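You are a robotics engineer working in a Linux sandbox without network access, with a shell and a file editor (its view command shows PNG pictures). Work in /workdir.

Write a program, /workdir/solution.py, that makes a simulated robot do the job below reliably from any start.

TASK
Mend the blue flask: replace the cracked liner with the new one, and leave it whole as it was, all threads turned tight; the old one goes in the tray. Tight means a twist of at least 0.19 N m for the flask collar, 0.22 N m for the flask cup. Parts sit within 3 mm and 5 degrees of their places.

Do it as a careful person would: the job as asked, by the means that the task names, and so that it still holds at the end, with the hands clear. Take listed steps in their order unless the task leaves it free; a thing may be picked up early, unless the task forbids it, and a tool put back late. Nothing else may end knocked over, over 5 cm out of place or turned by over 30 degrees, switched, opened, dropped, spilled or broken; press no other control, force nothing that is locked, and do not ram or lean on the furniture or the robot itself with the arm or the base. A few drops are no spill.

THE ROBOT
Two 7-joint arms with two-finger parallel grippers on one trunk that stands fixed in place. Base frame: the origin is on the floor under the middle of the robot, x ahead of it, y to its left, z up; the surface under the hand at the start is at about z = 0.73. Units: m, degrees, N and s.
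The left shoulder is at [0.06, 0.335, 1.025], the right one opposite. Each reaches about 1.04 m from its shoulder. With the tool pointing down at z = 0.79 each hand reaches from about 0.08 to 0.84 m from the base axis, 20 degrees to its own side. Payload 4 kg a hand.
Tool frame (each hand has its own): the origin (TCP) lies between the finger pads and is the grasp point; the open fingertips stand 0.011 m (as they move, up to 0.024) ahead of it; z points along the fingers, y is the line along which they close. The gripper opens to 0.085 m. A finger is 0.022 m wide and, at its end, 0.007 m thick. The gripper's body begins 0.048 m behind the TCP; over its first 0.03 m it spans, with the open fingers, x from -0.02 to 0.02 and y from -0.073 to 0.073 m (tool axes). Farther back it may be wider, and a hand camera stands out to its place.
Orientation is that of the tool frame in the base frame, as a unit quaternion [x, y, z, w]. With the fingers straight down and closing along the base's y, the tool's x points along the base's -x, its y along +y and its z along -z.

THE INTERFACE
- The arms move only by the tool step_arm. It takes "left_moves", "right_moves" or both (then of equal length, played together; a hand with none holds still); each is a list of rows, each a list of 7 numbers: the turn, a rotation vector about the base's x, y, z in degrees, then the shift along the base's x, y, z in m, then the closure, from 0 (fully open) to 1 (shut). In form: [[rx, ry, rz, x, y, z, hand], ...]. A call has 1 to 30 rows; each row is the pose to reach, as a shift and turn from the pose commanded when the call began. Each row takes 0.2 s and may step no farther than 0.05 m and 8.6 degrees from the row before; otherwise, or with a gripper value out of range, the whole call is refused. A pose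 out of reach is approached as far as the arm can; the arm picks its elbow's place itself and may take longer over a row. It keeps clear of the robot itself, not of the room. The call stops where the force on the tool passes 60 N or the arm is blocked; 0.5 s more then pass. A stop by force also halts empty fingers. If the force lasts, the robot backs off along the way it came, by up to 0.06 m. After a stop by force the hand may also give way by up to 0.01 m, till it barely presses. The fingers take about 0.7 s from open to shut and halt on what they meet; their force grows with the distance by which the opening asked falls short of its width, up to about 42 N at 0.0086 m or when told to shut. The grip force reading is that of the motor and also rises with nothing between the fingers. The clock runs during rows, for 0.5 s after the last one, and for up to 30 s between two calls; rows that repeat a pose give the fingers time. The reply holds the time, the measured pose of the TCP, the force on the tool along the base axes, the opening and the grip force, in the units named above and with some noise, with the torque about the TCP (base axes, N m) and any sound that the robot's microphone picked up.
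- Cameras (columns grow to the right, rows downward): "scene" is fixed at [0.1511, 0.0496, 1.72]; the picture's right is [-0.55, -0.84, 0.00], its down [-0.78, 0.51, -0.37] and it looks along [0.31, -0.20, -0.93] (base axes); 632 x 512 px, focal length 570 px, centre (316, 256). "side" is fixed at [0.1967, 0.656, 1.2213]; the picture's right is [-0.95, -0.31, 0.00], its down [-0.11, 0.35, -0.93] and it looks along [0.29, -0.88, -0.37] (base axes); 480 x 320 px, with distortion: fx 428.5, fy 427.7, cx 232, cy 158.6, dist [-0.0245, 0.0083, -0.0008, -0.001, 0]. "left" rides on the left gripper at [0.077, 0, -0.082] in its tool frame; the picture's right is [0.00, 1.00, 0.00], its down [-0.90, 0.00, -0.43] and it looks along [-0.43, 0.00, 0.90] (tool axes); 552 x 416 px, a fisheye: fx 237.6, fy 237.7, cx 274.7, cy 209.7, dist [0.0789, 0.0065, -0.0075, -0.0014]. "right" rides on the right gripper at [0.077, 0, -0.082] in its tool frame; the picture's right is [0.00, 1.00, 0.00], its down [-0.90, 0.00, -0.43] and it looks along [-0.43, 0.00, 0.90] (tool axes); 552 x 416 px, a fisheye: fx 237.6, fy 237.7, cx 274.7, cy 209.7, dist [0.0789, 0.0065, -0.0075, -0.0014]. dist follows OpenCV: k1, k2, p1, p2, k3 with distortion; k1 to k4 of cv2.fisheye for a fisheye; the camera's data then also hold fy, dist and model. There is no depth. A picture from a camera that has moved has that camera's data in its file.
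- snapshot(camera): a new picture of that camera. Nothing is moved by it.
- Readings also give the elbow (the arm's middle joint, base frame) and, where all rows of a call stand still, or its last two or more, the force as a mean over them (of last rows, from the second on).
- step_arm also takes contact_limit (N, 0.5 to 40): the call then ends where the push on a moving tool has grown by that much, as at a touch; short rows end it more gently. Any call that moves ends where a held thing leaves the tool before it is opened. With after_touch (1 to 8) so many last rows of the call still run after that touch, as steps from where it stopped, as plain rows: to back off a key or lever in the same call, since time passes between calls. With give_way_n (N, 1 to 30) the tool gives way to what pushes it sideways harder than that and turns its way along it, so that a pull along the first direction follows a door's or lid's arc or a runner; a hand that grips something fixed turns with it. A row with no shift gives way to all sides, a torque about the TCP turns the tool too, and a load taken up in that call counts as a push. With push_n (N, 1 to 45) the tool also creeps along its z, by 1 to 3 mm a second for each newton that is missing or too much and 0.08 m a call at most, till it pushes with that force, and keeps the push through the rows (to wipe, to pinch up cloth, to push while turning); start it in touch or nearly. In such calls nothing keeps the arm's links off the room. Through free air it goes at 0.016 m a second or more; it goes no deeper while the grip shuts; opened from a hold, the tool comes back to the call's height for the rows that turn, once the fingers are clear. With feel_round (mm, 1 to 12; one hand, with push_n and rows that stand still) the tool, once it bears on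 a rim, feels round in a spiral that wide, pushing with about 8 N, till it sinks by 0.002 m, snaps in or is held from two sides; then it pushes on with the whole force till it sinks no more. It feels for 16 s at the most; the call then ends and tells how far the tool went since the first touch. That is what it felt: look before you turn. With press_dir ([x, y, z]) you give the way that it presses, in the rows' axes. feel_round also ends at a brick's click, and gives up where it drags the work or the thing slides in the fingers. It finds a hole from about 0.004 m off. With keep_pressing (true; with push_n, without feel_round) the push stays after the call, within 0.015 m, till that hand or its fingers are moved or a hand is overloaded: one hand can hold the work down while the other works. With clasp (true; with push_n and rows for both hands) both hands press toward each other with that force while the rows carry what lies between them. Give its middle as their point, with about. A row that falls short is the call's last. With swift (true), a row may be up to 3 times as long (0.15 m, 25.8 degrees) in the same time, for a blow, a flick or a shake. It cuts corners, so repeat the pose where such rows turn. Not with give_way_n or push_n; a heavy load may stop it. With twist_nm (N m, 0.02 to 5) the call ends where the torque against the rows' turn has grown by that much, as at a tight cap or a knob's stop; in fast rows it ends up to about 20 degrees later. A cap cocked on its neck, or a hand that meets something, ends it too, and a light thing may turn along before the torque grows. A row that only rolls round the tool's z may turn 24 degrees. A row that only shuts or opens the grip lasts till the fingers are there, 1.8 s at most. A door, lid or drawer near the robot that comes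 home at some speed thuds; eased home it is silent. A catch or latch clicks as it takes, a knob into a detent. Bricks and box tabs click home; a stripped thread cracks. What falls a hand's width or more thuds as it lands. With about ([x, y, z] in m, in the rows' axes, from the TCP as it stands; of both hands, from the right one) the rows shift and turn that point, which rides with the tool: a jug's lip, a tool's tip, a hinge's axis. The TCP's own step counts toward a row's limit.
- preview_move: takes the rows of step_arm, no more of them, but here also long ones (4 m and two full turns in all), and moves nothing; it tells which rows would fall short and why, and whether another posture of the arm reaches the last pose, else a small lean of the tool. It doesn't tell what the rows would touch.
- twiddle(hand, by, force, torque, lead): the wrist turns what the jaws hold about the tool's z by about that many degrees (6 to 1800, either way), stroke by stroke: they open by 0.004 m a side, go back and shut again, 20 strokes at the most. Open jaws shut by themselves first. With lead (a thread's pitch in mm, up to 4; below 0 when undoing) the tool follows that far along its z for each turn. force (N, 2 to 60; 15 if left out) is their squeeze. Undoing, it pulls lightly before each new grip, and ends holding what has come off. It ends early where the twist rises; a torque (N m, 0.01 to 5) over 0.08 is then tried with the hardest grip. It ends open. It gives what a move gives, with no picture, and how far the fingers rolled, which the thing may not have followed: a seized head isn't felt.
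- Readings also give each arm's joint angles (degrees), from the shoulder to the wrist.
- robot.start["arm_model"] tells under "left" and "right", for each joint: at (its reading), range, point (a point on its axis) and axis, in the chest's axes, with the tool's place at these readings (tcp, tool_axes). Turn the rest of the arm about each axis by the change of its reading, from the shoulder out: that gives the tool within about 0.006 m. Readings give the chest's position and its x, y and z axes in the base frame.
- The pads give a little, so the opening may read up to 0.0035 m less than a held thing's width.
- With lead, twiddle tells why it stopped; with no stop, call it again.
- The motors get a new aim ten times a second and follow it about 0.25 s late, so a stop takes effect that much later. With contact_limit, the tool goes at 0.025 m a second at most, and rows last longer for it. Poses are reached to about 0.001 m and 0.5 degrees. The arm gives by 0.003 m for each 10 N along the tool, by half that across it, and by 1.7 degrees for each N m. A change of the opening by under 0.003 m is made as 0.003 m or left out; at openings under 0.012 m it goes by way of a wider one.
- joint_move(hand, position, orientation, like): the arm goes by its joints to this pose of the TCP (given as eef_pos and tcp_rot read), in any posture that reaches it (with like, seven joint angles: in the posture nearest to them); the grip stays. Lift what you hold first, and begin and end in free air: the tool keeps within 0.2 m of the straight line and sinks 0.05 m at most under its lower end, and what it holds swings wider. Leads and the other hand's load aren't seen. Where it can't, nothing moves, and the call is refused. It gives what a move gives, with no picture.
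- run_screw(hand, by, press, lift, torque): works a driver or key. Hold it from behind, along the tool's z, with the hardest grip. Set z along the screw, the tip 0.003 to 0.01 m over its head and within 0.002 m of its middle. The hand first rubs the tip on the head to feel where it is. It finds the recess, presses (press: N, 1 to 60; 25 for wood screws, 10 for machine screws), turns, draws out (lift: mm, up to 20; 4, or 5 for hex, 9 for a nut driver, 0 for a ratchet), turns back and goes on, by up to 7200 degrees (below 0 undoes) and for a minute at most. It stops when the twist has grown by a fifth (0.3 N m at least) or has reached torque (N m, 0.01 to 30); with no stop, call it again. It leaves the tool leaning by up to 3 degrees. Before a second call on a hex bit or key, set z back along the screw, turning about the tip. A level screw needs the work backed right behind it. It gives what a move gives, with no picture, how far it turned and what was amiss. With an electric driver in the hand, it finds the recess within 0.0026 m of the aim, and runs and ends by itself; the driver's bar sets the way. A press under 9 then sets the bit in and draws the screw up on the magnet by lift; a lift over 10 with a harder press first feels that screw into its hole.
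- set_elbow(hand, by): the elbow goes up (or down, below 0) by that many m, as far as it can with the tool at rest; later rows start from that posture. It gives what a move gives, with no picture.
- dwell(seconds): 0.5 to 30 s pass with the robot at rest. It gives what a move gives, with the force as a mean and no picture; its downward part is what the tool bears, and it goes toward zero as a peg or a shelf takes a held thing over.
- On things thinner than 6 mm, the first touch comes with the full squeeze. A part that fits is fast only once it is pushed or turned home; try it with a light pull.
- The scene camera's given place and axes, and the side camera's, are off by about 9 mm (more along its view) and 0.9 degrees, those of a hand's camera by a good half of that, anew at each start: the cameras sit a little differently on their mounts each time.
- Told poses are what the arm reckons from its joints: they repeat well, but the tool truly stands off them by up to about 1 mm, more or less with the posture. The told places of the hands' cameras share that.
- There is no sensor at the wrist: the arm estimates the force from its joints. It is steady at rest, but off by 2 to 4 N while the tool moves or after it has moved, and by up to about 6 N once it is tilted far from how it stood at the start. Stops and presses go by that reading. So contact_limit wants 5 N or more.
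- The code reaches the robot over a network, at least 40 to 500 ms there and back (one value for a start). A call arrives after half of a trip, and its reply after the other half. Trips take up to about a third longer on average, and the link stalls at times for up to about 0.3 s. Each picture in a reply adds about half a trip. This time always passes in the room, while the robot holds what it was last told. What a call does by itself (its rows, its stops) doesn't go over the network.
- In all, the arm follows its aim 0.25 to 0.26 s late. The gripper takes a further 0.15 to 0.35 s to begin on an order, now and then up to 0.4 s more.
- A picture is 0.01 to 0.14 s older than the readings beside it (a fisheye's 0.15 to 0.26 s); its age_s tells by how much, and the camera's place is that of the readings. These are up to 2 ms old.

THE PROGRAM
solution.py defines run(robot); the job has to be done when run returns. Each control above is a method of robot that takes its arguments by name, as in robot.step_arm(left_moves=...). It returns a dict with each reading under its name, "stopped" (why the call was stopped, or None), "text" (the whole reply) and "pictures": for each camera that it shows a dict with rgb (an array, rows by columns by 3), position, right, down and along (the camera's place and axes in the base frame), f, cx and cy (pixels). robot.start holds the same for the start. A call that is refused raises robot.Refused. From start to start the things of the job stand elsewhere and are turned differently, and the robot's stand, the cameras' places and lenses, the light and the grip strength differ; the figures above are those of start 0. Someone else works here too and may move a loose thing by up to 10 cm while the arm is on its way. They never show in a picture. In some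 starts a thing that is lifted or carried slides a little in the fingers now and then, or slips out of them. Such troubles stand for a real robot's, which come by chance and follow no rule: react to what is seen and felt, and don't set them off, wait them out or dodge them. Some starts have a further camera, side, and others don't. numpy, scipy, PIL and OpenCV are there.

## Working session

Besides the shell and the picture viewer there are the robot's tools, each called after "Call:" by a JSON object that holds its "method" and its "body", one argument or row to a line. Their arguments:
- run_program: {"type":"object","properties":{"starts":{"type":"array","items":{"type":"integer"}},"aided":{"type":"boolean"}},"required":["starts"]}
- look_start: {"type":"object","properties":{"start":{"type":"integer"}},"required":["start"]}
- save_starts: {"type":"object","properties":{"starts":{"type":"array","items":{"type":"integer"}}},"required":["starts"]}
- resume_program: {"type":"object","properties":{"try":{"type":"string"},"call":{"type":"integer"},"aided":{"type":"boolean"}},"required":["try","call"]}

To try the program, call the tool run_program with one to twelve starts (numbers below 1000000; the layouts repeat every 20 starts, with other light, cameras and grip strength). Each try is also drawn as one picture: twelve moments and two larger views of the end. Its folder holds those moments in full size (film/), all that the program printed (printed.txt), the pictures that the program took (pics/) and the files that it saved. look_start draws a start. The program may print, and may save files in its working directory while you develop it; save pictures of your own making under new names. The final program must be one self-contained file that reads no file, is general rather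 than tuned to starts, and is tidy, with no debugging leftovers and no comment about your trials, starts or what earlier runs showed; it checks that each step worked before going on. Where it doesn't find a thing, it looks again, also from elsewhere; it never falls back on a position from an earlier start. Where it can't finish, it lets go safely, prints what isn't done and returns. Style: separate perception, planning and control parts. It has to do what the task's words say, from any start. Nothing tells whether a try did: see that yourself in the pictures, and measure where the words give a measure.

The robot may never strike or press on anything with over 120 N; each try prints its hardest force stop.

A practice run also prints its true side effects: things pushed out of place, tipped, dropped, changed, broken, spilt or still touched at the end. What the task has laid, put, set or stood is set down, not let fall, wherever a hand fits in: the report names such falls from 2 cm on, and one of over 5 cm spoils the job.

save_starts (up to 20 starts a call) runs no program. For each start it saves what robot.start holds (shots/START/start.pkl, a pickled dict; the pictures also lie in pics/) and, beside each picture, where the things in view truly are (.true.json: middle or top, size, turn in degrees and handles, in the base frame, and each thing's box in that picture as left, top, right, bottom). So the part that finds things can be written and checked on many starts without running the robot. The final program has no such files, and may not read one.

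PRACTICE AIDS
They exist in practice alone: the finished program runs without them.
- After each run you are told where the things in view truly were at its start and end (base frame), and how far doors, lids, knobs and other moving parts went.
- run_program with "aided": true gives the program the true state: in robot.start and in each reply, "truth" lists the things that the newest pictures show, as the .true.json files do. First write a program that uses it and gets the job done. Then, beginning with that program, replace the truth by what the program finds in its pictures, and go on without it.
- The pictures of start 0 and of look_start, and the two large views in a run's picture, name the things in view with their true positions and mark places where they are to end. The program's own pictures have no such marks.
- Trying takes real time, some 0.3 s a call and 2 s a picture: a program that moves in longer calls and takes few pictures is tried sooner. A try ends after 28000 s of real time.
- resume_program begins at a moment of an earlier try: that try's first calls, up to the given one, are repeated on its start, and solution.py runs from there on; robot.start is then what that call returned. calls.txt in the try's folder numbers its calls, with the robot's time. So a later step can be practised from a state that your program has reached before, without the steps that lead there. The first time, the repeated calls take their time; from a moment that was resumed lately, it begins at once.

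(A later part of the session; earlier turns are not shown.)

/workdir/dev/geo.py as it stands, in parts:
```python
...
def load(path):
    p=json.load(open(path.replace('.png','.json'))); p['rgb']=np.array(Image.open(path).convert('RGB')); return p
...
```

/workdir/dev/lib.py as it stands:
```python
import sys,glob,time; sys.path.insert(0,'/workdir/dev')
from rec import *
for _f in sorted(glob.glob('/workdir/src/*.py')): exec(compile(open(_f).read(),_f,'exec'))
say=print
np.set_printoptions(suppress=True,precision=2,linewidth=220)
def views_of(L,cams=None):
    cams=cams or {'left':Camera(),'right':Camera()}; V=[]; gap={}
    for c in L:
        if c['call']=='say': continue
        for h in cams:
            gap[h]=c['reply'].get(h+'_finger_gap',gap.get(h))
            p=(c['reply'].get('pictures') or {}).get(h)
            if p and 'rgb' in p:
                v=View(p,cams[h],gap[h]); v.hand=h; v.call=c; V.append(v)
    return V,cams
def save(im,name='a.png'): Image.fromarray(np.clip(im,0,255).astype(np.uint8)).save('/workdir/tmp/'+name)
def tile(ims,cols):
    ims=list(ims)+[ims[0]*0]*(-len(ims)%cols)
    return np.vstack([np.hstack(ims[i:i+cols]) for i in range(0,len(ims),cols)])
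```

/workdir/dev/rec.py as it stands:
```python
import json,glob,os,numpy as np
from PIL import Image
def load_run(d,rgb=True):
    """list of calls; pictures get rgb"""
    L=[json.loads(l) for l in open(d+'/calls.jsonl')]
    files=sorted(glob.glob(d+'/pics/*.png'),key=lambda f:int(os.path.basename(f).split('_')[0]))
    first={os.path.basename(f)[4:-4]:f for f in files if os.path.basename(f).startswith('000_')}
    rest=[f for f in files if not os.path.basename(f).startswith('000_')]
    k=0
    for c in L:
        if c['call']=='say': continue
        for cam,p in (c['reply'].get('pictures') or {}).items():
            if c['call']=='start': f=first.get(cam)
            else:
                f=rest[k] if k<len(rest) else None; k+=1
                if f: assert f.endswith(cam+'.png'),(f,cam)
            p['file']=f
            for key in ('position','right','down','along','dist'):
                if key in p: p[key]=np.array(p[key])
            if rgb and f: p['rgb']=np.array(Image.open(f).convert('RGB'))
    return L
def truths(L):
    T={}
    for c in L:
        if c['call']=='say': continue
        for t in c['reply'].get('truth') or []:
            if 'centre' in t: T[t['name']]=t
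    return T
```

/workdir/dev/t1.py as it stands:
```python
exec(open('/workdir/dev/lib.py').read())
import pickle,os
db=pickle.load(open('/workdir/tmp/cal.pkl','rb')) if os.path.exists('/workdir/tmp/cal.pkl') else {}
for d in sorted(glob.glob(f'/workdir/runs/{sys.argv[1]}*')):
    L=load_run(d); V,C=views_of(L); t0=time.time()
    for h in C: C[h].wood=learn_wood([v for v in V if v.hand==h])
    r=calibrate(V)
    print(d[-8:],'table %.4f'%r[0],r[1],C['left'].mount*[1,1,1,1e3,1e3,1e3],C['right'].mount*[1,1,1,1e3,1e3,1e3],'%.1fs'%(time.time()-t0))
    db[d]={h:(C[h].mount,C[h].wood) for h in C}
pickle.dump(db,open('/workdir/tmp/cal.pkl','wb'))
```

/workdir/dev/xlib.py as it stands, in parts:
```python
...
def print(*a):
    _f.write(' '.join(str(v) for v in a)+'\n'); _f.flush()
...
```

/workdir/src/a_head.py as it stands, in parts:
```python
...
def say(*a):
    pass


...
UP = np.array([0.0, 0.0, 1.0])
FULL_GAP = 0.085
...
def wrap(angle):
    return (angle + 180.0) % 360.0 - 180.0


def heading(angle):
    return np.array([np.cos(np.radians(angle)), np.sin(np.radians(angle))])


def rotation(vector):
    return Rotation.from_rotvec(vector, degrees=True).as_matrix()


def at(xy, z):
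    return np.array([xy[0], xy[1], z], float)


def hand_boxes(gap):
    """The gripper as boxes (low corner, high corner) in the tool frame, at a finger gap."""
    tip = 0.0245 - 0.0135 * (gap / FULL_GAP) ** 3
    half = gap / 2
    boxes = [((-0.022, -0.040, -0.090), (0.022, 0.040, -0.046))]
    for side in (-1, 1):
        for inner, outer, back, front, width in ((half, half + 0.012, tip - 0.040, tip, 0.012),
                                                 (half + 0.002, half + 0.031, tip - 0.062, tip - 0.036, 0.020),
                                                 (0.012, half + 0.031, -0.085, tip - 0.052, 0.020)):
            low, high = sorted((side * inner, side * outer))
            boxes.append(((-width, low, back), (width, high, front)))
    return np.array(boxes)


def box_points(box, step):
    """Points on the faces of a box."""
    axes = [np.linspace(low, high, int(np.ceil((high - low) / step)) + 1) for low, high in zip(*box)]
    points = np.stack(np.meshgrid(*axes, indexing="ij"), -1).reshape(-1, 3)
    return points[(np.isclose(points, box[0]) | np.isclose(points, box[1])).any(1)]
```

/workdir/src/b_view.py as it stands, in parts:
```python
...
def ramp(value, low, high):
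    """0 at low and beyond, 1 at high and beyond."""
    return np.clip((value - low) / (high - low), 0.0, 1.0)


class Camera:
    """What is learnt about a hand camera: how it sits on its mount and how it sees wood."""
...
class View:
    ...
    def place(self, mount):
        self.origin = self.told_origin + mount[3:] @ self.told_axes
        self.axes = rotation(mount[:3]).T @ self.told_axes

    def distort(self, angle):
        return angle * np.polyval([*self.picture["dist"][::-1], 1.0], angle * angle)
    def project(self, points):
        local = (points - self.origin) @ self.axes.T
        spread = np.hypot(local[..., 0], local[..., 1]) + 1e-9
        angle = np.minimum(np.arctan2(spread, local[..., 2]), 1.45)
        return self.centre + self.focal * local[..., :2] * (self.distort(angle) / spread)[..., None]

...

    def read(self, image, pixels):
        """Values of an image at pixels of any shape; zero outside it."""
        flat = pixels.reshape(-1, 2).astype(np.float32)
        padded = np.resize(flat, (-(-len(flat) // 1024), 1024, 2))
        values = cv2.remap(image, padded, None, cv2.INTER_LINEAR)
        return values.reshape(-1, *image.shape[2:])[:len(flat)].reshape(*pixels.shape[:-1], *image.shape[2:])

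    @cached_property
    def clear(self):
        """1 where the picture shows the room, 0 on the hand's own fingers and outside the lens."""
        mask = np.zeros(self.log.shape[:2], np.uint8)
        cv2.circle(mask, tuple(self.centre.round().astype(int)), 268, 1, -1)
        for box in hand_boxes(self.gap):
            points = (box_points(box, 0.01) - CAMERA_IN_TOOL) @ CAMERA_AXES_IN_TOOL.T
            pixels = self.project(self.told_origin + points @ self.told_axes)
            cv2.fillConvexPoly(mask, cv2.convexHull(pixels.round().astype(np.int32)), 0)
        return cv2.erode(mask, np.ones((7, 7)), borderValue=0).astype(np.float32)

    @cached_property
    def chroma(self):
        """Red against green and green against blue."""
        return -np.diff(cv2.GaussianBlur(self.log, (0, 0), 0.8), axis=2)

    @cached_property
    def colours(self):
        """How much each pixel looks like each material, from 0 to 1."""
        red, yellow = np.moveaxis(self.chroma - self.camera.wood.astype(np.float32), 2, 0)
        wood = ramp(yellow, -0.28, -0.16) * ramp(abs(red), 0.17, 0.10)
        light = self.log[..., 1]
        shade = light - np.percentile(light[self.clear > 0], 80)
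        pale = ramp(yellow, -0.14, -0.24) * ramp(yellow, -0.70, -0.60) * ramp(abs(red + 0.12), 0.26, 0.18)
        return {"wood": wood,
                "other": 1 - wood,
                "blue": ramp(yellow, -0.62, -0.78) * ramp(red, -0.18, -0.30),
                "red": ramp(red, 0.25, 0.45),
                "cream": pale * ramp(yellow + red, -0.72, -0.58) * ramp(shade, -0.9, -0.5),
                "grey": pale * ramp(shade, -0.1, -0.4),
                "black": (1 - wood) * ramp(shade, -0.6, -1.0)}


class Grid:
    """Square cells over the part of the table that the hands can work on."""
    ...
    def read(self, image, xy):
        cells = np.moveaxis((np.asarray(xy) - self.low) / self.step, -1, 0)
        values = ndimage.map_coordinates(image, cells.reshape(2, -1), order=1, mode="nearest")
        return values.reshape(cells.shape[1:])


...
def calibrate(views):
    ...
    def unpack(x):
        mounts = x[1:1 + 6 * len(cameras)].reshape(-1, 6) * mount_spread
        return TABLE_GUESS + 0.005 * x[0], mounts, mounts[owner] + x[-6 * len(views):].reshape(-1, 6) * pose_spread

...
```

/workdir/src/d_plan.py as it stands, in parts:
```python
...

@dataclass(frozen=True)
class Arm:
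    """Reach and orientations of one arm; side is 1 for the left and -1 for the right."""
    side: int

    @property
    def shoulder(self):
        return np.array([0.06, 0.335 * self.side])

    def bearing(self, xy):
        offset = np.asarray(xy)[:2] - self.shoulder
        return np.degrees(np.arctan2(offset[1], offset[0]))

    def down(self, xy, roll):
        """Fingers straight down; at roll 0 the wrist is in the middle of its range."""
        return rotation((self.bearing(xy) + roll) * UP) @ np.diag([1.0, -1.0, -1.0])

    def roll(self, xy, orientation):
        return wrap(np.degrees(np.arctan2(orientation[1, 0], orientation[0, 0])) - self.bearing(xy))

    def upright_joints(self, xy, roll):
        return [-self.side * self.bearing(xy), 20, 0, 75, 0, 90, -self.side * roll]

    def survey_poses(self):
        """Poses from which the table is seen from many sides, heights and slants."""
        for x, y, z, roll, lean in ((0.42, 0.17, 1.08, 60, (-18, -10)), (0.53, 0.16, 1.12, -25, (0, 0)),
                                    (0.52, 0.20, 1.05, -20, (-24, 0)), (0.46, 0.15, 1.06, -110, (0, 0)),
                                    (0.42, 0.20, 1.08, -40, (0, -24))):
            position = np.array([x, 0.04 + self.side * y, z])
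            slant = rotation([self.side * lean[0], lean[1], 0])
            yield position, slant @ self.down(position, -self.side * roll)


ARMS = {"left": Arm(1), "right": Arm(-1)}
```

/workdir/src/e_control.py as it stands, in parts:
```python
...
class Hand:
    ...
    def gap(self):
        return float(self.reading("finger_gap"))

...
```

View /workdir/tmp/a.png

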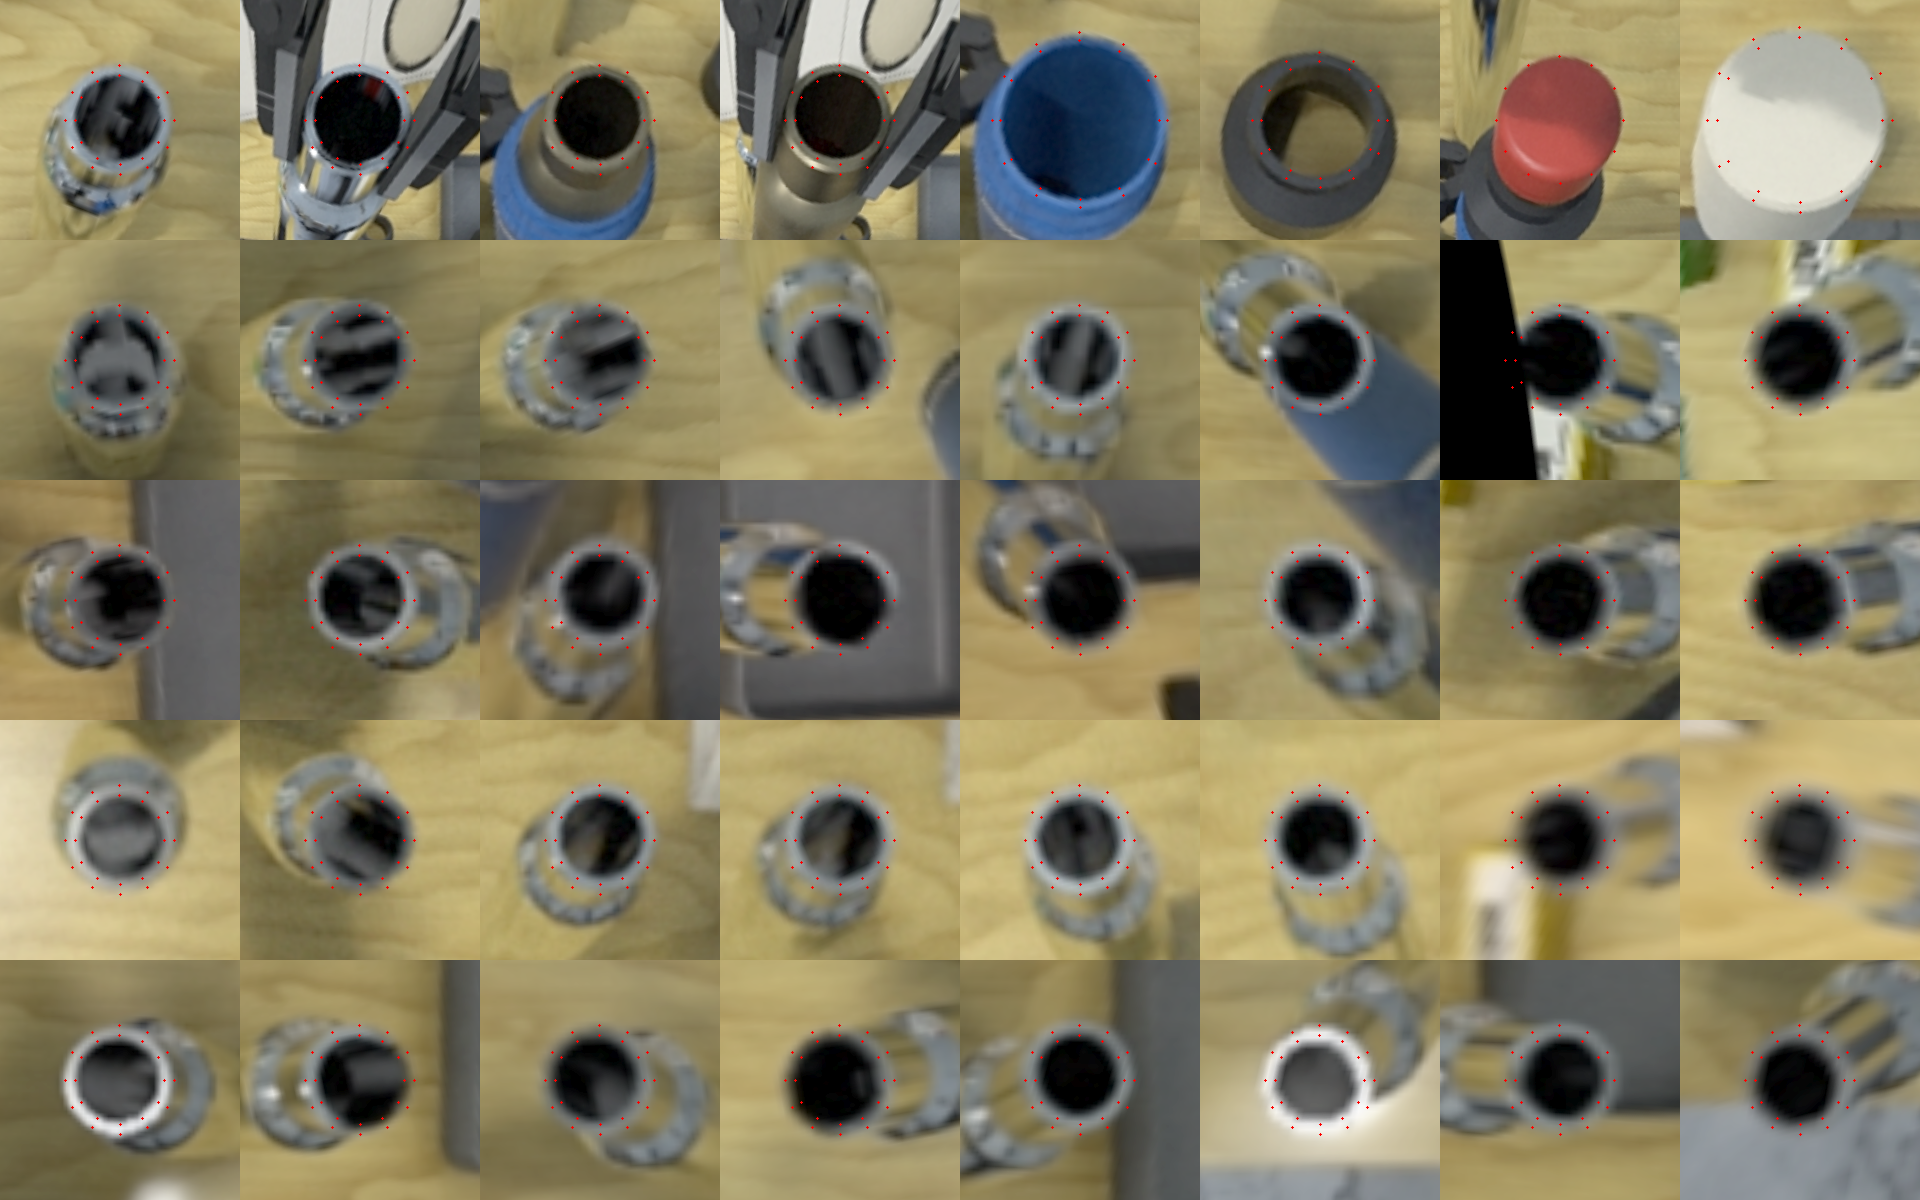

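```bash
cd /workdir; python - <<'E'
import re
s=open('src/a_head.py').read()
a=s.index('def hand_boxes'); b=s.index('def box_points')
s=s[:a]+'''@dataclass(frozen=True)
class Shape:
    """A round part. Its outline and its circular edges are (radius, height over its foot)."""
    name: str
    outline: tuple
    rings: tuple
    colour: str
    grip_height: float = 0.0
    width: float = 0.0

    @property
    def height(self):
        return self.outline[-1][1]

    @property
    def radius(self):
        return max(radius for radius, _ in self.outline)

    def radius_at(self, height):
        radii, heights = np.transpose(self.outline)
        return np.interp(height, heights, radii, left=0.0, right=0.0)


def in_millimetres(*pairs):
    return tuple((a / 1000, b / 1000) for a, b in pairs)


CUP = Shape("cup", in_millimetres((32.5, 0), (32.5, 38), (28.2, 76.5), (27, 79), (25, 80)),
            in_millimetres((27, 79), (32.5, 0)), "cream", 0.045, 0.064)
STOPPER = Shape("stopper", in_millimetres((12.5, 0), (13, 14.9), (19, 15), (19, 29), (17, 31)),
                in_millimetres((18.3, 30.3), (19, 15)), "red", 0.0345, 0.038)
COLLAR = Shape("collar", in_millimetres((29, 0), (29, 22), (20.3, 31), (20.3, 37.5)),
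               in_millimetres((20.3, 37.5), (17.3, 37.5), (29, 22), (29, 0)), "black", 0.026, 0.058)
LINER = Shape("liner", in_millimetres((21, 0), (23, 4), (23, 140), (22, 146), (19.5, 151.5), (16.5, 155), (16.5, 174)),
              in_millimetres((13.3, 174), (16.5, 174), (16.5, 155)), "dark", 0.180, 0.033)
CASING = Shape("casing", in_millimetres((32.5, 0), (32.5, 126), (29.5, 126.1), (29.5, 138), (26.3, 138.1), (26.3, 150)),
               in_millimetres((24, 150), (26.3, 150), (32.5, 126), (32.5, 117), (32.5, 113)), "blue", 0.085, 0.065)
FLASK = Shape("flask", in_millimetres((32.5, 0), (32.5, 164), (28.2, 202.5), (27, 205), (25, 206)),
              in_millimetres((27, 205), (32.5, 126), (32.5, 0)), "cream", 0.085, 0.065)
TRAY_SIZE = np.array([0.23, 0.13, 0.03])


def hand_boxes(gap):
    """The fingers and the palm as boxes (low corner, high corner) in the tool frame, at a finger gap."""
    tip = 0.0245 - 0.0135 * (gap / FULL_GAP) ** 3
    half = gap / 2
    boxes = [((-0.030, -0.040, -0.090), (0.030, 0.040, -0.064))]
    for side in (-1, 1):
        for inner, outer, back, front, width in ((half, half + 0.010, tip - 0.040, tip, 0.011),
                                                 (half + 0.004, half + 0.031, tip - 0.062, tip - 0.040, 0.016),
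                                                 (half / 2 + 0.008, half + 0.031, -0.085, tip - 0.055, 0.020)):
            low, high = sorted((side * inner, side * outer))
            boxes.append(((-width, low, back), (width, high, front)))
    return np.array(boxes)


'''+s[b:]
open('src/a_head.py','w').write(s)
s=open('src/b_view.py').read()
s=s.replace('''        self.axes = rotation(mount[:3]).T @ self.told_axes
''','''        self.axes = rotation(mount[:3]).T @ self.told_axes
        self.clear = self.unhidden()
''')
s=s.replace('''    @cached_property
    def clear(self):''','''    def unhidden(self):''').replace("np.ones((7, 7)), borderValue=0","np.ones((5, 5)), borderValue=0")
s=s.replace('''    @cached_property
    def colours(self):''','''    @cached_property
    def tones(self):
        """Brightness and two colour differences, for finding edges."""
        mix = np.array([[0.33, 0.34, 0.33], [1.0, -1.0, 0.0], [0.0, 1.0, -1.0]], np.float32)
        tones = cv2.GaussianBlur(self.picture["rgb"].astype(np.float32) @ mix.T, (0, 0), 0.8)
        return tones * (130 / max(np.percentile(tones[..., 0][self.clear > 0], 80), 30)).astype(np.float32)

    @cached_property
    def colours(self):''')
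s=s.replace('''                "other": 1 - wood,
''','').replace('''"black": (1 - wood) * ramp(shade, -0.6, -1.0)}''','''"black": ramp(yellow, -0.15, -0.3) * ramp(shade, -0.4, -0.8),
                "dark": ramp(yellow, -0.1, -0.25) * (0.4 + 0.6 * ramp(shade, -0.4, -1.2))}''')
s=s.replace("0.005 * x[0]","0.001 * x[0]")
open('src/b_view.py','w').write(s)
E
cat > src/c_find.py <<'E'


# ======================================================================================
# Perception: finding and measuring the round parts
# ======================================================================================

@dataclass
class Pose:
    """Where a round part is: the middle of its foot and the direction of its axis."""
    foot: np.ndarray
    axis: np.ndarray
    quality: float = 0.0

    @property
    def xy(self):
        return self.foot[:2]

    def moved(self, shift, turn, pivot):
        matrix = rotation(turn)
        return Pose(pivot + matrix @ (self.foot - pivot) + shift, matrix @ self.axis)


def contour(shape, pose, eye):
    """The points of a part's silhouette and circular edges that can be seen from eye, with their tangents."""
    toward = eye - pose.foot
    eye_height = toward @ pose.axis
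    front = toward - eye_height * pose.axis + 1e-9 * np.cross(pose.axis, (0.6, 0.8, 0.1))
    distance = np.linalg.norm(front)
    frame = np.array([front / distance, np.cross(pose.axis, front / distance), pose.axis])
    points, tangents = [], []
    for radius, height in shape.rings:
        angle = np.linspace(0, 2 * np.pi, int(radius / 0.0003), endpoint=False)
        points.append(np.column_stack([radius * np.cos(angle), radius * np.sin(angle), 0 * angle + height]))
        tangents.append(np.column_stack([-np.sin(angle), np.cos(angle), 0 * angle]))
    for (r0, h0), (r1, h1) in zip(shape.outline, shape.outline[1:]):
        share = np.arange(0.0015, h1 - h0, 0.003) / (h1 - h0)
        radius, height, slope = r0 + share * (r1 - r0), h0 + share * (h1 - h0), (r1 - r0) / (h1 - h0)
        cos = (radius - slope * (height - eye_height)) / distance
        radius, height, cos = (v[abs(cos) < 0.98] for v in (radius, height, cos))
        for sin in (np.sqrt(1 - cos ** 2), -np.sqrt(1 - cos ** 2)):
            points.append(np.column_stack([radius * cos, radius * sin, height]))
            tangents.append(np.column_stack([slope * cos, slope * sin, 0 * cos + 1]))
    points, tangents = np.concatenate(points), np.concatenate(tangents)
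    sight = (distance, 0, eye_height) - points
    sight /= np.linalg.norm(sight, axis=1, keepdims=True)
    along = points[:, None] + sight[:, None] * np.geomspace(0.002, 0.2, 16)[:, None]
    hidden = (np.hypot(along[..., 0], along[..., 1]) < shape.radius_at(along[..., 2]) - 0.0005).any(1)
    return pose.foot + points[~hidden] @ frame, tangents[~hidden] @ frame


def edges_across(view, pixels, normals, reach):
    """How much like an edge the picture is at each half pixel along each normal, from 0 to 1."""
    steps = np.arange(-2 * reach, 2 * reach + 1) / 2
    line = pixels[:, None] + normals[:, None] * steps[:, None]
    aside = normals[:, None, ::-1] * (1, -1)
    tones = sum(view.read(view.tones, line + k * aside) for k in (-1.2, 0, 1.2)) / 3
    slope = np.linalg.norm(np.gradient(tones, 0.5, axis=1), axis=2)
    lengthwise = np.linalg.norm(view.read(view.tones, line + aside) - view.read(view.tones, line - aside), axis=2) / 2
    strength = slope / (ndimage.maximum_filter1d(slope, 9, axis=1) + lengthwise + 2.5)
    return strength ** 2 * view.read(view.clear, line)


def fit(shape, views, pose, freedoms, pivot=None):
    """Moves a part's pose, within freedoms (rows of shift and turn), till its contour lies on edges in the views."""
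    pivot = pose.foot if pivot is None else pivot
    freedoms = np.array(freedoms, float)
    for span, count in ((1.0, {2: 33, 3: 23}.get(len(freedoms), 11)), (0.3, 9), (0.12, 9), (0.05, 7)):
        trials = np.stack(np.meshgrid(*[np.linspace(-span, span, count)] * len(freedoms)), -1).reshape(-1, len(freedoms))
        scores, total = np.zeros(len(trials)), 1e-9
        for view in views:
            points, tangents = contour(shape, pose, view.origin)
            seen = view.read(view.clear, view.project(points)) > 0.5
            if seen.sum() < 20:
                continue
            points, pixels = points[seen], view.project(points[seen])
            course = view.project(points + 1e-4 * tangents[seen]) - pixels
            weight = np.minimum(np.linalg.norm(course, axis=1) / 0.05, 1.0)
            normals = course[:, ::-1] * (1, -1) / np.linalg.norm(course, axis=1, keepdims=True)
            rates = np.array([((view.project(points + 0.01 * (f[:3] + np.cross(np.radians(f[3:]), points - pivot)))
                                - pixels) * normals).sum(1) * 100 for f in freedoms])
            reach = int(min(abs(rates).sum(0).max() * span, 80)) + 4
            blur = np.median(np.linalg.norm(rates, axis=0)) * span / (count - 1) * 2
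            edges = ndimage.gaussian_filter1d(edges_across(view, pixels, normals, reach), max(blur, 0.3), axis=1)
            places = np.clip(2 * (trials @ rates + reach), 0, 4 * reach - 1e-3)
            index, rows = places.astype(int), np.arange(len(points))
            scores += (edges[rows, index] * (1 - places + index) + edges[rows, index + 1] * (places - index)) @ weight
            total += weight.sum()
        best = (scores / total - 0.02 * (trials ** 2).sum(1)).argmax()
        step = trials[best] @ freedoms
        pose, pivot = pose.moved(step[:3], step[3:], pivot), pivot + step[:3]
        pose.quality = scores[best] / total
    return pose


def colour_share(shape, views, pose):
    """How well the top of a part at this pose has the part's colour; -1 where it cannot be seen."""
    inner = shape is COLLAR
    radius, height = (0.0245, 0.0265) if inner else (0.7 * shape.rings[0][0], shape.height)
    across = np.linalg.svd(pose.axis[None])[2][1:]
    points = pose.foot + height * pose.axis + radius * heading(np.arange(0, 360, 15)).T @ across
    votes = np.concatenate([view.read(view.colours[shape.colour], view.project(points))
                            [view.read(view.clear, view.project(points)) > 0.5] for view in views])
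    return votes.mean() if len(votes) > 6 else -1.0


def top_likeness(shape, views, grid, foot_height):
    """For each cell, how much the views agree that the round top of an upright part lies over it."""
    radius, height = shape.rings[0]
    cells = np.arange(-int(0.04 / grid.step), int(0.04 / grid.step) + 1) * grid.step
    spread, angle = np.hypot(cells[:, None], cells), np.arctan2(cells, cells[:, None])
    ring = np.exp(-0.5 * ((spread - radius) / (0.6 * grid.step)) ** 2)
    disc = abs(spread - 0.022) < 0.004 if shape is COLLAR else spread < 0.85 * radius
    total, seen = 0.0, 0.0
    for view in views:
        pixels = view.project(grid.points(foot_height + height))
        clear = view.read(view.clear, pixels)
        down, across = np.gradient(view.read(view.tones, pixels), axis=(0, 1))
        scale = cv2.erode(clear, np.ones((3, 3))) / ((down ** 2 + across ** 2).sum(2) + 25)
        edge = (cv2.filter2D((down ** 2 - across ** 2).sum(2) * scale, -1, ring * np.cos(2 * angle) / ring.sum())
                + cv2.filter2D(2 * (down * across).sum(2) * scale, -1, ring * np.sin(2 * angle) / ring.sum()))
        colour = cv2.filter2D(view.read(view.colours[shape.colour], pixels) * clear, -1, disc / disc.sum())
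        total = total + np.maximum(edge, 0) * colour
        seen = seen + cv2.filter2D(clear, -1, disc / disc.sum())
    return total / (seen + 0.15 * len(views))


def sliding(reach, lift=0.0):
    """Freedoms of a part that stands upright."""
    return [(reach, 0, 0, 0, 0, 0), (0, reach, 0, 0, 0, 0)] + [(0, 0, lift, 0, 0, 0)] * (lift > 0)


def find(shape, views, foot_height, near=None, reach=0.13, allowed=None):
    """The likeliest pose of an upright part, anywhere on the table or near a point; None if it is not seen."""
    grid = Grid(0.002) if near is None else Grid(0.002, near[:2] - reach - 0.04, near[:2] + reach + 0.04)
    likeness = top_likeness(shape, views, grid, foot_height)
    if near is not None:
        likeness *= np.linalg.norm(grid.xy - near[:2], axis=2) < reach
    if allowed is not None:
        likeness *= allowed(grid.xy)
    peaks = (likeness == ndimage.maximum_filter(likeness, 11)) & (likeness > max(0.04, 0.4 * likeness.max()))
    found = []
    for xy in grid.xy[peaks][np.argsort(-likeness[peaks])[:4]]:
        pose = fit(shape, views, Pose(at(xy, foot_height), UP), sliding(0.004))
        found.append((pose.quality * colour_share(shape, views, pose), pose))
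    say('find', shape.name, np.sort(likeness[peaks])[::-1][:4], [(round(s, 2), round(p.quality, 2), p.xy.round(4).tolist()) for s, p in found])
    score, pose = max(found, key=lambda pair: pair[0], default=(0.0, None))
    return pose if score > 0.12 else None
E
cat >> dev/lib.py <<'E'
import pickle
def survey(d):
    L=load_run(d); cal=pickle.load(open('/workdir/tmp/cal.pkl','rb'))[d]; C={h:Camera() for h in cal}
    for h in C: C[h].mount,C[h].wood=cal[h]
    return L,views_of(L,C)[0],truths(L)
def draw(v,shape,pose,im=None,col=(255,0,0)):
    im=v.picture['rgb'].copy() if im is None else im
    P,_=contour(shape,pose,v.origin); u=v.project(P); ok=v.read(v.clear,u)>0.5
    for a in u[ok].round().astype(int): im[a[1],a[0]]=col
    return im
E
python dev/t1.py 01[23] | grep -v ^calib | cut -c1-30 | tr '\n' ' '; cat > dev/t4.py <<'E'
exec(open('/workdir/dev/lib.py').read())
for d in sorted(glob.glob('/workdir/runs/01[23]*')):
    L,V,T=survey(d); out=[]
    for sh,n in((FLASK,'flask casing'),(LINER,'new liner')):
        t0=time.time(); log=[]; say=lambda *a:log.append(a)
        p=find(sh,V,0.7305); out+=[sh.name,None if p is None else (p.xy-T[n]['centre'][:2])*1000,log[0][2],[x[:2] for x in np.array([y[:2] for y in log[0][3]]).tolist()],'%.1fs'%(time.time()-t0)]
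    print(d[-3:],*out)
E
python dev/t4.py
```

```text
start100 table 0.7298 2330 [ 0 start101 table 0.7311 2566 [ 0 start102 table 0.7323 3276 [ 0 start103 table 0.7300 2611 [-0 start104 table 0.7304 2407 [-0 start105 table 0.7303 2130 [-0 start106 table 0.7290 2149 [-0 start107 table 0.7315 2581 [ 0 start108 table 0.7313 2942 [ 0 start109 table 0.7308 2299 [-0 start110 table 0.7298 3302 [   start111 table 0.7307 2414 [-0 start112 table 0.7302 2392 [ 0 start113 table 0.7317 2276 [ 0 start114 table 0.7301 2610 [-0 start115 table 0.7306 2247 [ 0 start116 table 0.7310 2332 [-0 start117 table 0.7305 2374 [-0 start118 table 0.7317 2655 [-0 start119 table 0.7307 1790 [ 0 3_start9 table 0.7306 2466 [-0 100 flask [-1.    1.25] [0.63] [[0.51, 0.51]] 1.3s liner [-0.5  0.5] [0.71] [[0.35, 0.36]] 1.1s
101 flask [ 0.75 -0.25] [0.58] [[0.49, 0.49]] 1.2s liner [0.5 0. ] [0.7] [[0.33, 0.34]] 1.1s
102 flask [-0.75  0.  ] [0.48] [[0.4, 0.4]] 1.2s liner [-0.5  -1.25] [0.61 0.28] [[0.3, 0.32], [0.12, 0.14]] 1.2s
103 flask [-1.    0.25] [0.7] [[0.53, 0.53]] 1.2s liner [-0.75 -0.5 ] [0.65] [[0.3, 0.32]] 1.0s
104 flask [0.75 1.  ] [0.49] [[0.46, 0.46]] 1.2s liner [1.25 1.  ] [0.56 0.28] [[0.3, 0.31], [0.15, 0.17]] 1.1s
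105 flask [ 0.   -0.25] [0.57] [[0.48, 0.48]] 1.2s liner [-0.5 -0.5] [0.67] [[0.36, 0.37]] 1.1s
106 flask [ 0.5  -0.25] [0.58] [[0.47, 0.47]] 1.2s liner [0.75 0.  ] [0.72] [[0.36, 0.37]] 1.0s
107 flask [-0.25 -0.5 ] [0.52] [[0.47, 0.47]] 1.2s liner [ 0. -1.] [0.64 0.32] [[0.34, 0.36], [0.15, 0.17]] 1.1s
108 flask [-1.  -0.5] [0.69] [[0.5, 0.5]] 1.2s liner [-1. -1.] [0.66 0.27] [[0.36, 0.38], [0.16, 0.18]] 1.1s
109 flask [0. 0.] [0.6] [[0.47, 0.47]] 1.2s liner [-0.25 -0.25] [0.68] [[0.34, 0.35]] 1.0s
110 flask [0.  0.5] [0.58] [[0.55, 0.55]] 1.0s liner [0.5  0.75] [0.7] [[0.35, 0.36]] 0.9s
111 flask [ 0.  -0.5] [0.53] [[0.47, 0.48]] 1.1s liner [-0.5 -0.5] [0.81] [[0.35, 0.35]] 0.9s
112 flask [-1. -1.] [0.67] [[0.51, 0.51]] 1.1s liner [0. 0.] [0.6  0.28] [[0.35, 0.36], [0.13, 0.15]] 1.0s
113 flask [ 0.25 -0.25] [0.65] [[0.47, 0.48]] 1.1s liner [ 0.75 -0.75] [0.75] [[0.32, 0.32]] 0.9s
114 flask [-1.25  1.5 ] [0.66] [[0.51, 0.51]] 1.1s liner [-1.    1.75] [0.58] [[0.27, 0.31]] 0.9s
115 flask [1.   0.25] [0.66] [[0.51, 0.51]] 1.1s liner [ 0.75 -0.25] [0.73] [[0.35, 0.36]] 0.9s
116 flask [1. 0.] [0.63] [[0.51, 0.51]] 1.0s liner [ 0.25 -0.25] [0.76] [[0.33, 0.33]] 1.0s
117 flask [1. 0.] [0.62] [[0.48, 0.48]] 1.0s liner [0.75 1.  ] [0.77] [[0.37, 0.38]] 0.9s
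118 flask [0.   0.75] [0.6] [[0.46, 0.47]] 1.1s liner [0.   0.75] [0.66 0.26] [[0.32, 0.34], [0.13, 0.17]] 1.0s
119 flask [-0.25  0.75] [0.69] [[0.51, 0.51]] 1.1s liner [ 0.5  -0.25] [0.79] [[0.36, 0.36]] 0.9s
rt9 flask [-0.25  1.  ] [0.63] [[0.49, 0.49]] 1.1s liner [ 0.5 -0.5] [0.75] [[0.35, 0.36]] 0.9s
```

```bash
cd /workdir; python - <<'E'
s=open('src/c_find.py').read()
s=s.replace("(0.3, 9), (0.12, 9), (0.05, 7)):","(0.3, 11), (0.12, 9)):")
s+='''

# ======================================================================================
# Perception: the tray and the rest of the table
# ======================================================================================

@dataclass
class Tray:
    xy: np.ndarray
    yaw: float

    def outside(self, xy):
        """How far points lie outside the rim, seen from above; below zero inside."""
        offset = np.asarray(xy) - self.xy
        beyond = abs(np.stack([offset @ heading(self.yaw), offset @ heading(self.yaw + 90)], -1)) - TRAY_SIZE[:2] / 2
        return np.linalg.norm(np.maximum(beyond, 0), axis=-1) + np.minimum(beyond.max(-1), 0)


def tally(views, grid, height, colour):
    """Per cell at a height: the summed share of a colour over the views, and how many views see it."""
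    votes, seen = 0.0, 0.0
    for view in views:
        pixels = view.project(grid.points(height))
        clear = view.read(view.clear, pixels)
        votes, seen = votes + view.read(view.colours[colour], pixels) * clear, seen + clear
    return votes, seen


def find_tray(views, table, near=None):
    """The dull rectangle of the tray's size with wood round it; None if it is not seen."""
    grid = Grid(0.004) if near is None else Grid(0.004, near - 0.28, near + 0.28)
    wood, seen = tally(views, grid, table + 0.7 * TRAY_SIZE[2], "wood")
    dull = tally(views, grid, table + 0.7 * TRAY_SIZE[2], "dull")[0]
    patch = Grid(grid.step, (-0.16, -0.16), (0.161, 0.161)).xy
    best, tray = 0.0, None
    for yaw in np.arange(0, 180, 3):
        outside = Tray(np.zeros(2), yaw).outside(patch)
        score = 1.0
        for votes, zone in ((dull, outside < -0.004), (wood, abs(outside - 0.014) < 0.009)):
            kernel = (zone / zone.sum()).astype(np.float32)
            share, known = (cv2.filter2D(v, -1, kernel, borderType=cv2.BORDER_CONSTANT)
                            for v in (votes / (seen + 0.01), seen / (seen + 0.01)))
            score = score * share / np.maximum(known, 0.6)
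        if near is not None:
            score *= np.linalg.norm(grid.xy - near, axis=2) < 0.13
        if score.max() > best:
            best, tray = score.max(), Tray(grid.xy[score > 0.99 * score.max()].mean(0), yaw)
    say('tray', round(best, 2), tray)
    return tray if best > 0.35 else None


class Surroundings:
    """The bare table and whatever else stands on it, leaving out the things of the job."""

    def __init__(self, views, table, tray, spots):
        self.grid, self.table = Grid(0.01), table
        votes, seen = tally(views, self.grid, table, "wood")
        bare = votes > np.clip(0.3 * seen, 0.6, 1.8)
        on_table = np.maximum.accumulate(bare, axis=0)
        bare |= on_table & (tray.outside(self.grid.xy) < 0.025)
        for xy in spots:
            bare |= on_table & (np.linalg.norm(self.grid.xy - xy, axis=2) < 0.055)
        self.bare_reach = (ndimage.distance_transform_edt(np.pad(bare, 1))[1:-1, 1:-1] - 0.5) * self.grid.step

        clutter = ~bare & (seen > 0.5) & (on_table | ~bare.any(0))
        pale = ndimage.uniform_filter(tally(views, self.grid, table, "pale")[0] / (seen + 0.01), 9) > 0.3
        boards = ndimage.binary_opening(clutter & pale, np.ones((6, 6)))
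        heights = np.where(clutter, 0.02, -1.0)
        for row in range(1, len(heights)):
            heights[row] = np.where(boards[row], np.clip(heights[row - 1], 0, 0.27) + 0.016, heights[row])
        self.heights = heights
        free = np.arange(0, 0.45, self.grid.step) > heights[..., None]
        self.distances = (ndimage.distance_transform_edt(free) - 0.5) * self.grid.step

    def bare_radius(self, xy):
        """Radius of the bare wood round points."""
        return self.grid.read(self.bare_reach, xy)

    def distance(self, points):
        cells = (points - at(self.grid.low, self.table)) / self.grid.step
        values = ndimage.map_coordinates(self.distances, cells.reshape(-1, 3).T, order=1, mode="nearest")
        return values.reshape(points.shape[:-1])
'''
open('src/c_find.py','w').write(s)
s=open('src/b_view.py').read()
s=s.replace('''                "grey": pale * ramp(shade, -0.1, -0.4),
''','''                "pale": pale,
                "dull": pale * ramp(shade, 0.25, -0.1),
''')
s=s.replace("ramp(yellow, -0.70, -0.60) * ramp(abs(red + 0.12), 0.26, 0.18)","ramp(yellow, -0.85, -0.75) * ramp(abs(red + 0.12), 0.26, 0.18)")
open('src/b_view.py','w').write(s)
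E
cat > dev/t5.py <<'E'
exec(open('/workdir/dev/lib.py').read())
ims=[]; SC={}
for d in sorted(glob.glob('/workdir/runs/01[23]*'))[:20]:
    L,V,T=survey(d); log=[]; say=lambda *a:log.append(a); t0=time.time()
    t=find_tray(V,0.7305); f,n=[np.array(T[k]['centre'][:2]) for k in('flask casing','new liner')]
    S=Surroundings(V,0.7305,t,[f,n]); SC[int(d[-3:])-100]=(S.__dict__|{'grid':None},t.xy,t.yaw,f,n)
    t1=time.time()-t0
    one=[find_tray([v],0.7305,t.xy+0.05) for v in V if v.hand=='right']
    print(d[-3:],log[0][1],(t.xy-T['tray']['centre'][:2])*1000,wrap(2*(t.yaw-T['tray']['yaw']-90))/2,'%.1fs'%t1,[(round(float(l[1]),2),None if o is None else int(np.linalg.norm(o.xy-t.xy)*1000)) for l,o in zip(log[1:],one)])
    im=np.dstack([np.clip(S.heights,0,1)*800+(S.heights>0)*40,np.clip(S.bare_reach,0,0.1)*2000,(t.outside(S.grid.xy)<0)*255.])
    ims.append(cv2.resize(im[::-1,::-1],None,fx=3,fy=3,interpolation=cv2.INTER_NEAREST))
save(tile(ims,5)); pickle.dump(SC,open('/workdir/tmp/scenes.pkl','wb'))
E
python dev/t5.py
```

```text
100 0.86 [ 2.33 -0.67] 0.0 1.0s [(1.0, 0), (0.99, 2), (1.0, 2), (1.0, 0), (1.0, 0), (0.31, None), (0.98, 0)]
101 0.85 [2. 0.] 1.0 0.9s [(0.93, 0), (0.96, 0), (0.73, 1), (0.75, 2), (0.83, 2), (0.74, 4), (0.82, 2)]
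102 0.93 [ 2.33 -0.67] 0.0 0.9s [(1.0, 0), (1.0, 0), (1.0, 1), (1.0, 1), (0.99, 0), (0.91, 2), (1.0, 0)]
103 0.85 [ 1. -2.] 0.0 0.9s [(0.99, 0), (0.97, 0), (1.0, 1), (0.99, 0), (1.0, 4), (0.54, 64), (0.98, 2)]
104 0.92 [1.67 0.67] 0.0 1.0s [(0.99, 2), (0.99, 0), (0.77, 2), (0.88, 2), (0.88, 2), (0.79, 2), (0.87, 2)]
105 0.91 [ 3. -2.] 0.0 1.0s [(0.99, 3), (1.0, 0), (1.0, 0), (1.0, 1), (0.99, 2), (0.85, 4), (1.0, 0)]
106 0.91 [ 4.33 -2.67] 0.0 0.9s [(1.0, 0), (1.0, 2), (1.0, 3), (1.0, 0), (1.0, 0), (0.2, None), (1.0, 0)]
107 0.85 [ 1. -2.] 0.0 1.0s [(1.0, 3), (1.0, 0), (1.0, 0), (1.0, 0), (0.99, 0), (0.92, 2), (1.0, 0)]
108 0.83 [ 3. -2.] 0.0 1.0s [(1.0, 0), (1.0, 0), (1.0, 0), (1.0, 3), (0.97, 2), (0.86, 5), (1.0, 0)]
109 0.93 [ 3.67 -0.67] 0.0 1.0s [(1.0, 0), (1.0, 0), (1.0, 2), (1.0, 3), (0.99, 0), (0.82, 10), (1.0, 0)]
110 0.91 [ 0. -1.] 0.0 1.0s [(0.97, 2), (1.0, 0), (0.86, 1), (0.77, 4), (0.89, 2), (0.87, 2)]
111 0.87 [ 3. -2.] 0.0 1.0s [(1.0, 0), (1.0, 0), (1.0, 1), (0.96, 3), (0.99, 0), (1.0, 0)]
112 0.88 [ 3. -2.] 0.0 1.0s [(1.0, 4), (1.0, 0), (1.0, 0), (0.97, 2), (0.97, 2), (0.99, 2)]
113 0.73 [ 3. -2.] -2.0 1.0s [(0.97, 2), (0.82, 2), (0.79, 2), (0.75, 4), (0.81, 4), (0.75, 4)]
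114 0.8 [-2. -1.] 0.0 0.9s [(0.8, 2), (0.76, 7), (0.83, 2), (0.74, 0), (0.61, 8), (0.64, 75)]
115 0.82 [ 3. -2.] 0.0 0.9s [(0.99, 2), (1.0, 0), (1.0, 0), (0.93, 2), (0.98, 2), (0.99, 2)]
116 0.87 [ 3. -2.] 0.0 0.9s [(0.98, 2), (1.0, 2), (1.0, 0), (1.0, 0), (1.0, 0), (1.0, 0)]
117 0.89 [ 3. -2.] 0.0 0.9s [(1.0, 2), (1.0, 2), (1.0, 0), (0.96, 1), (0.99, 2), (1.0, 2)]
118 0.88 [3. 0.] 0.0 0.9s [(1.0, 0), (1.0, 0), (1.0, 2), (0.96, 4), (0.99, 0), (1.0, 2)]
119 0.81 [3. 0.] 0.0 0.9s [(1.0, 0), (1.0, 0), (1.0, 3), (1.0, 1), (0.99, 4), (1.0, 2)]
```

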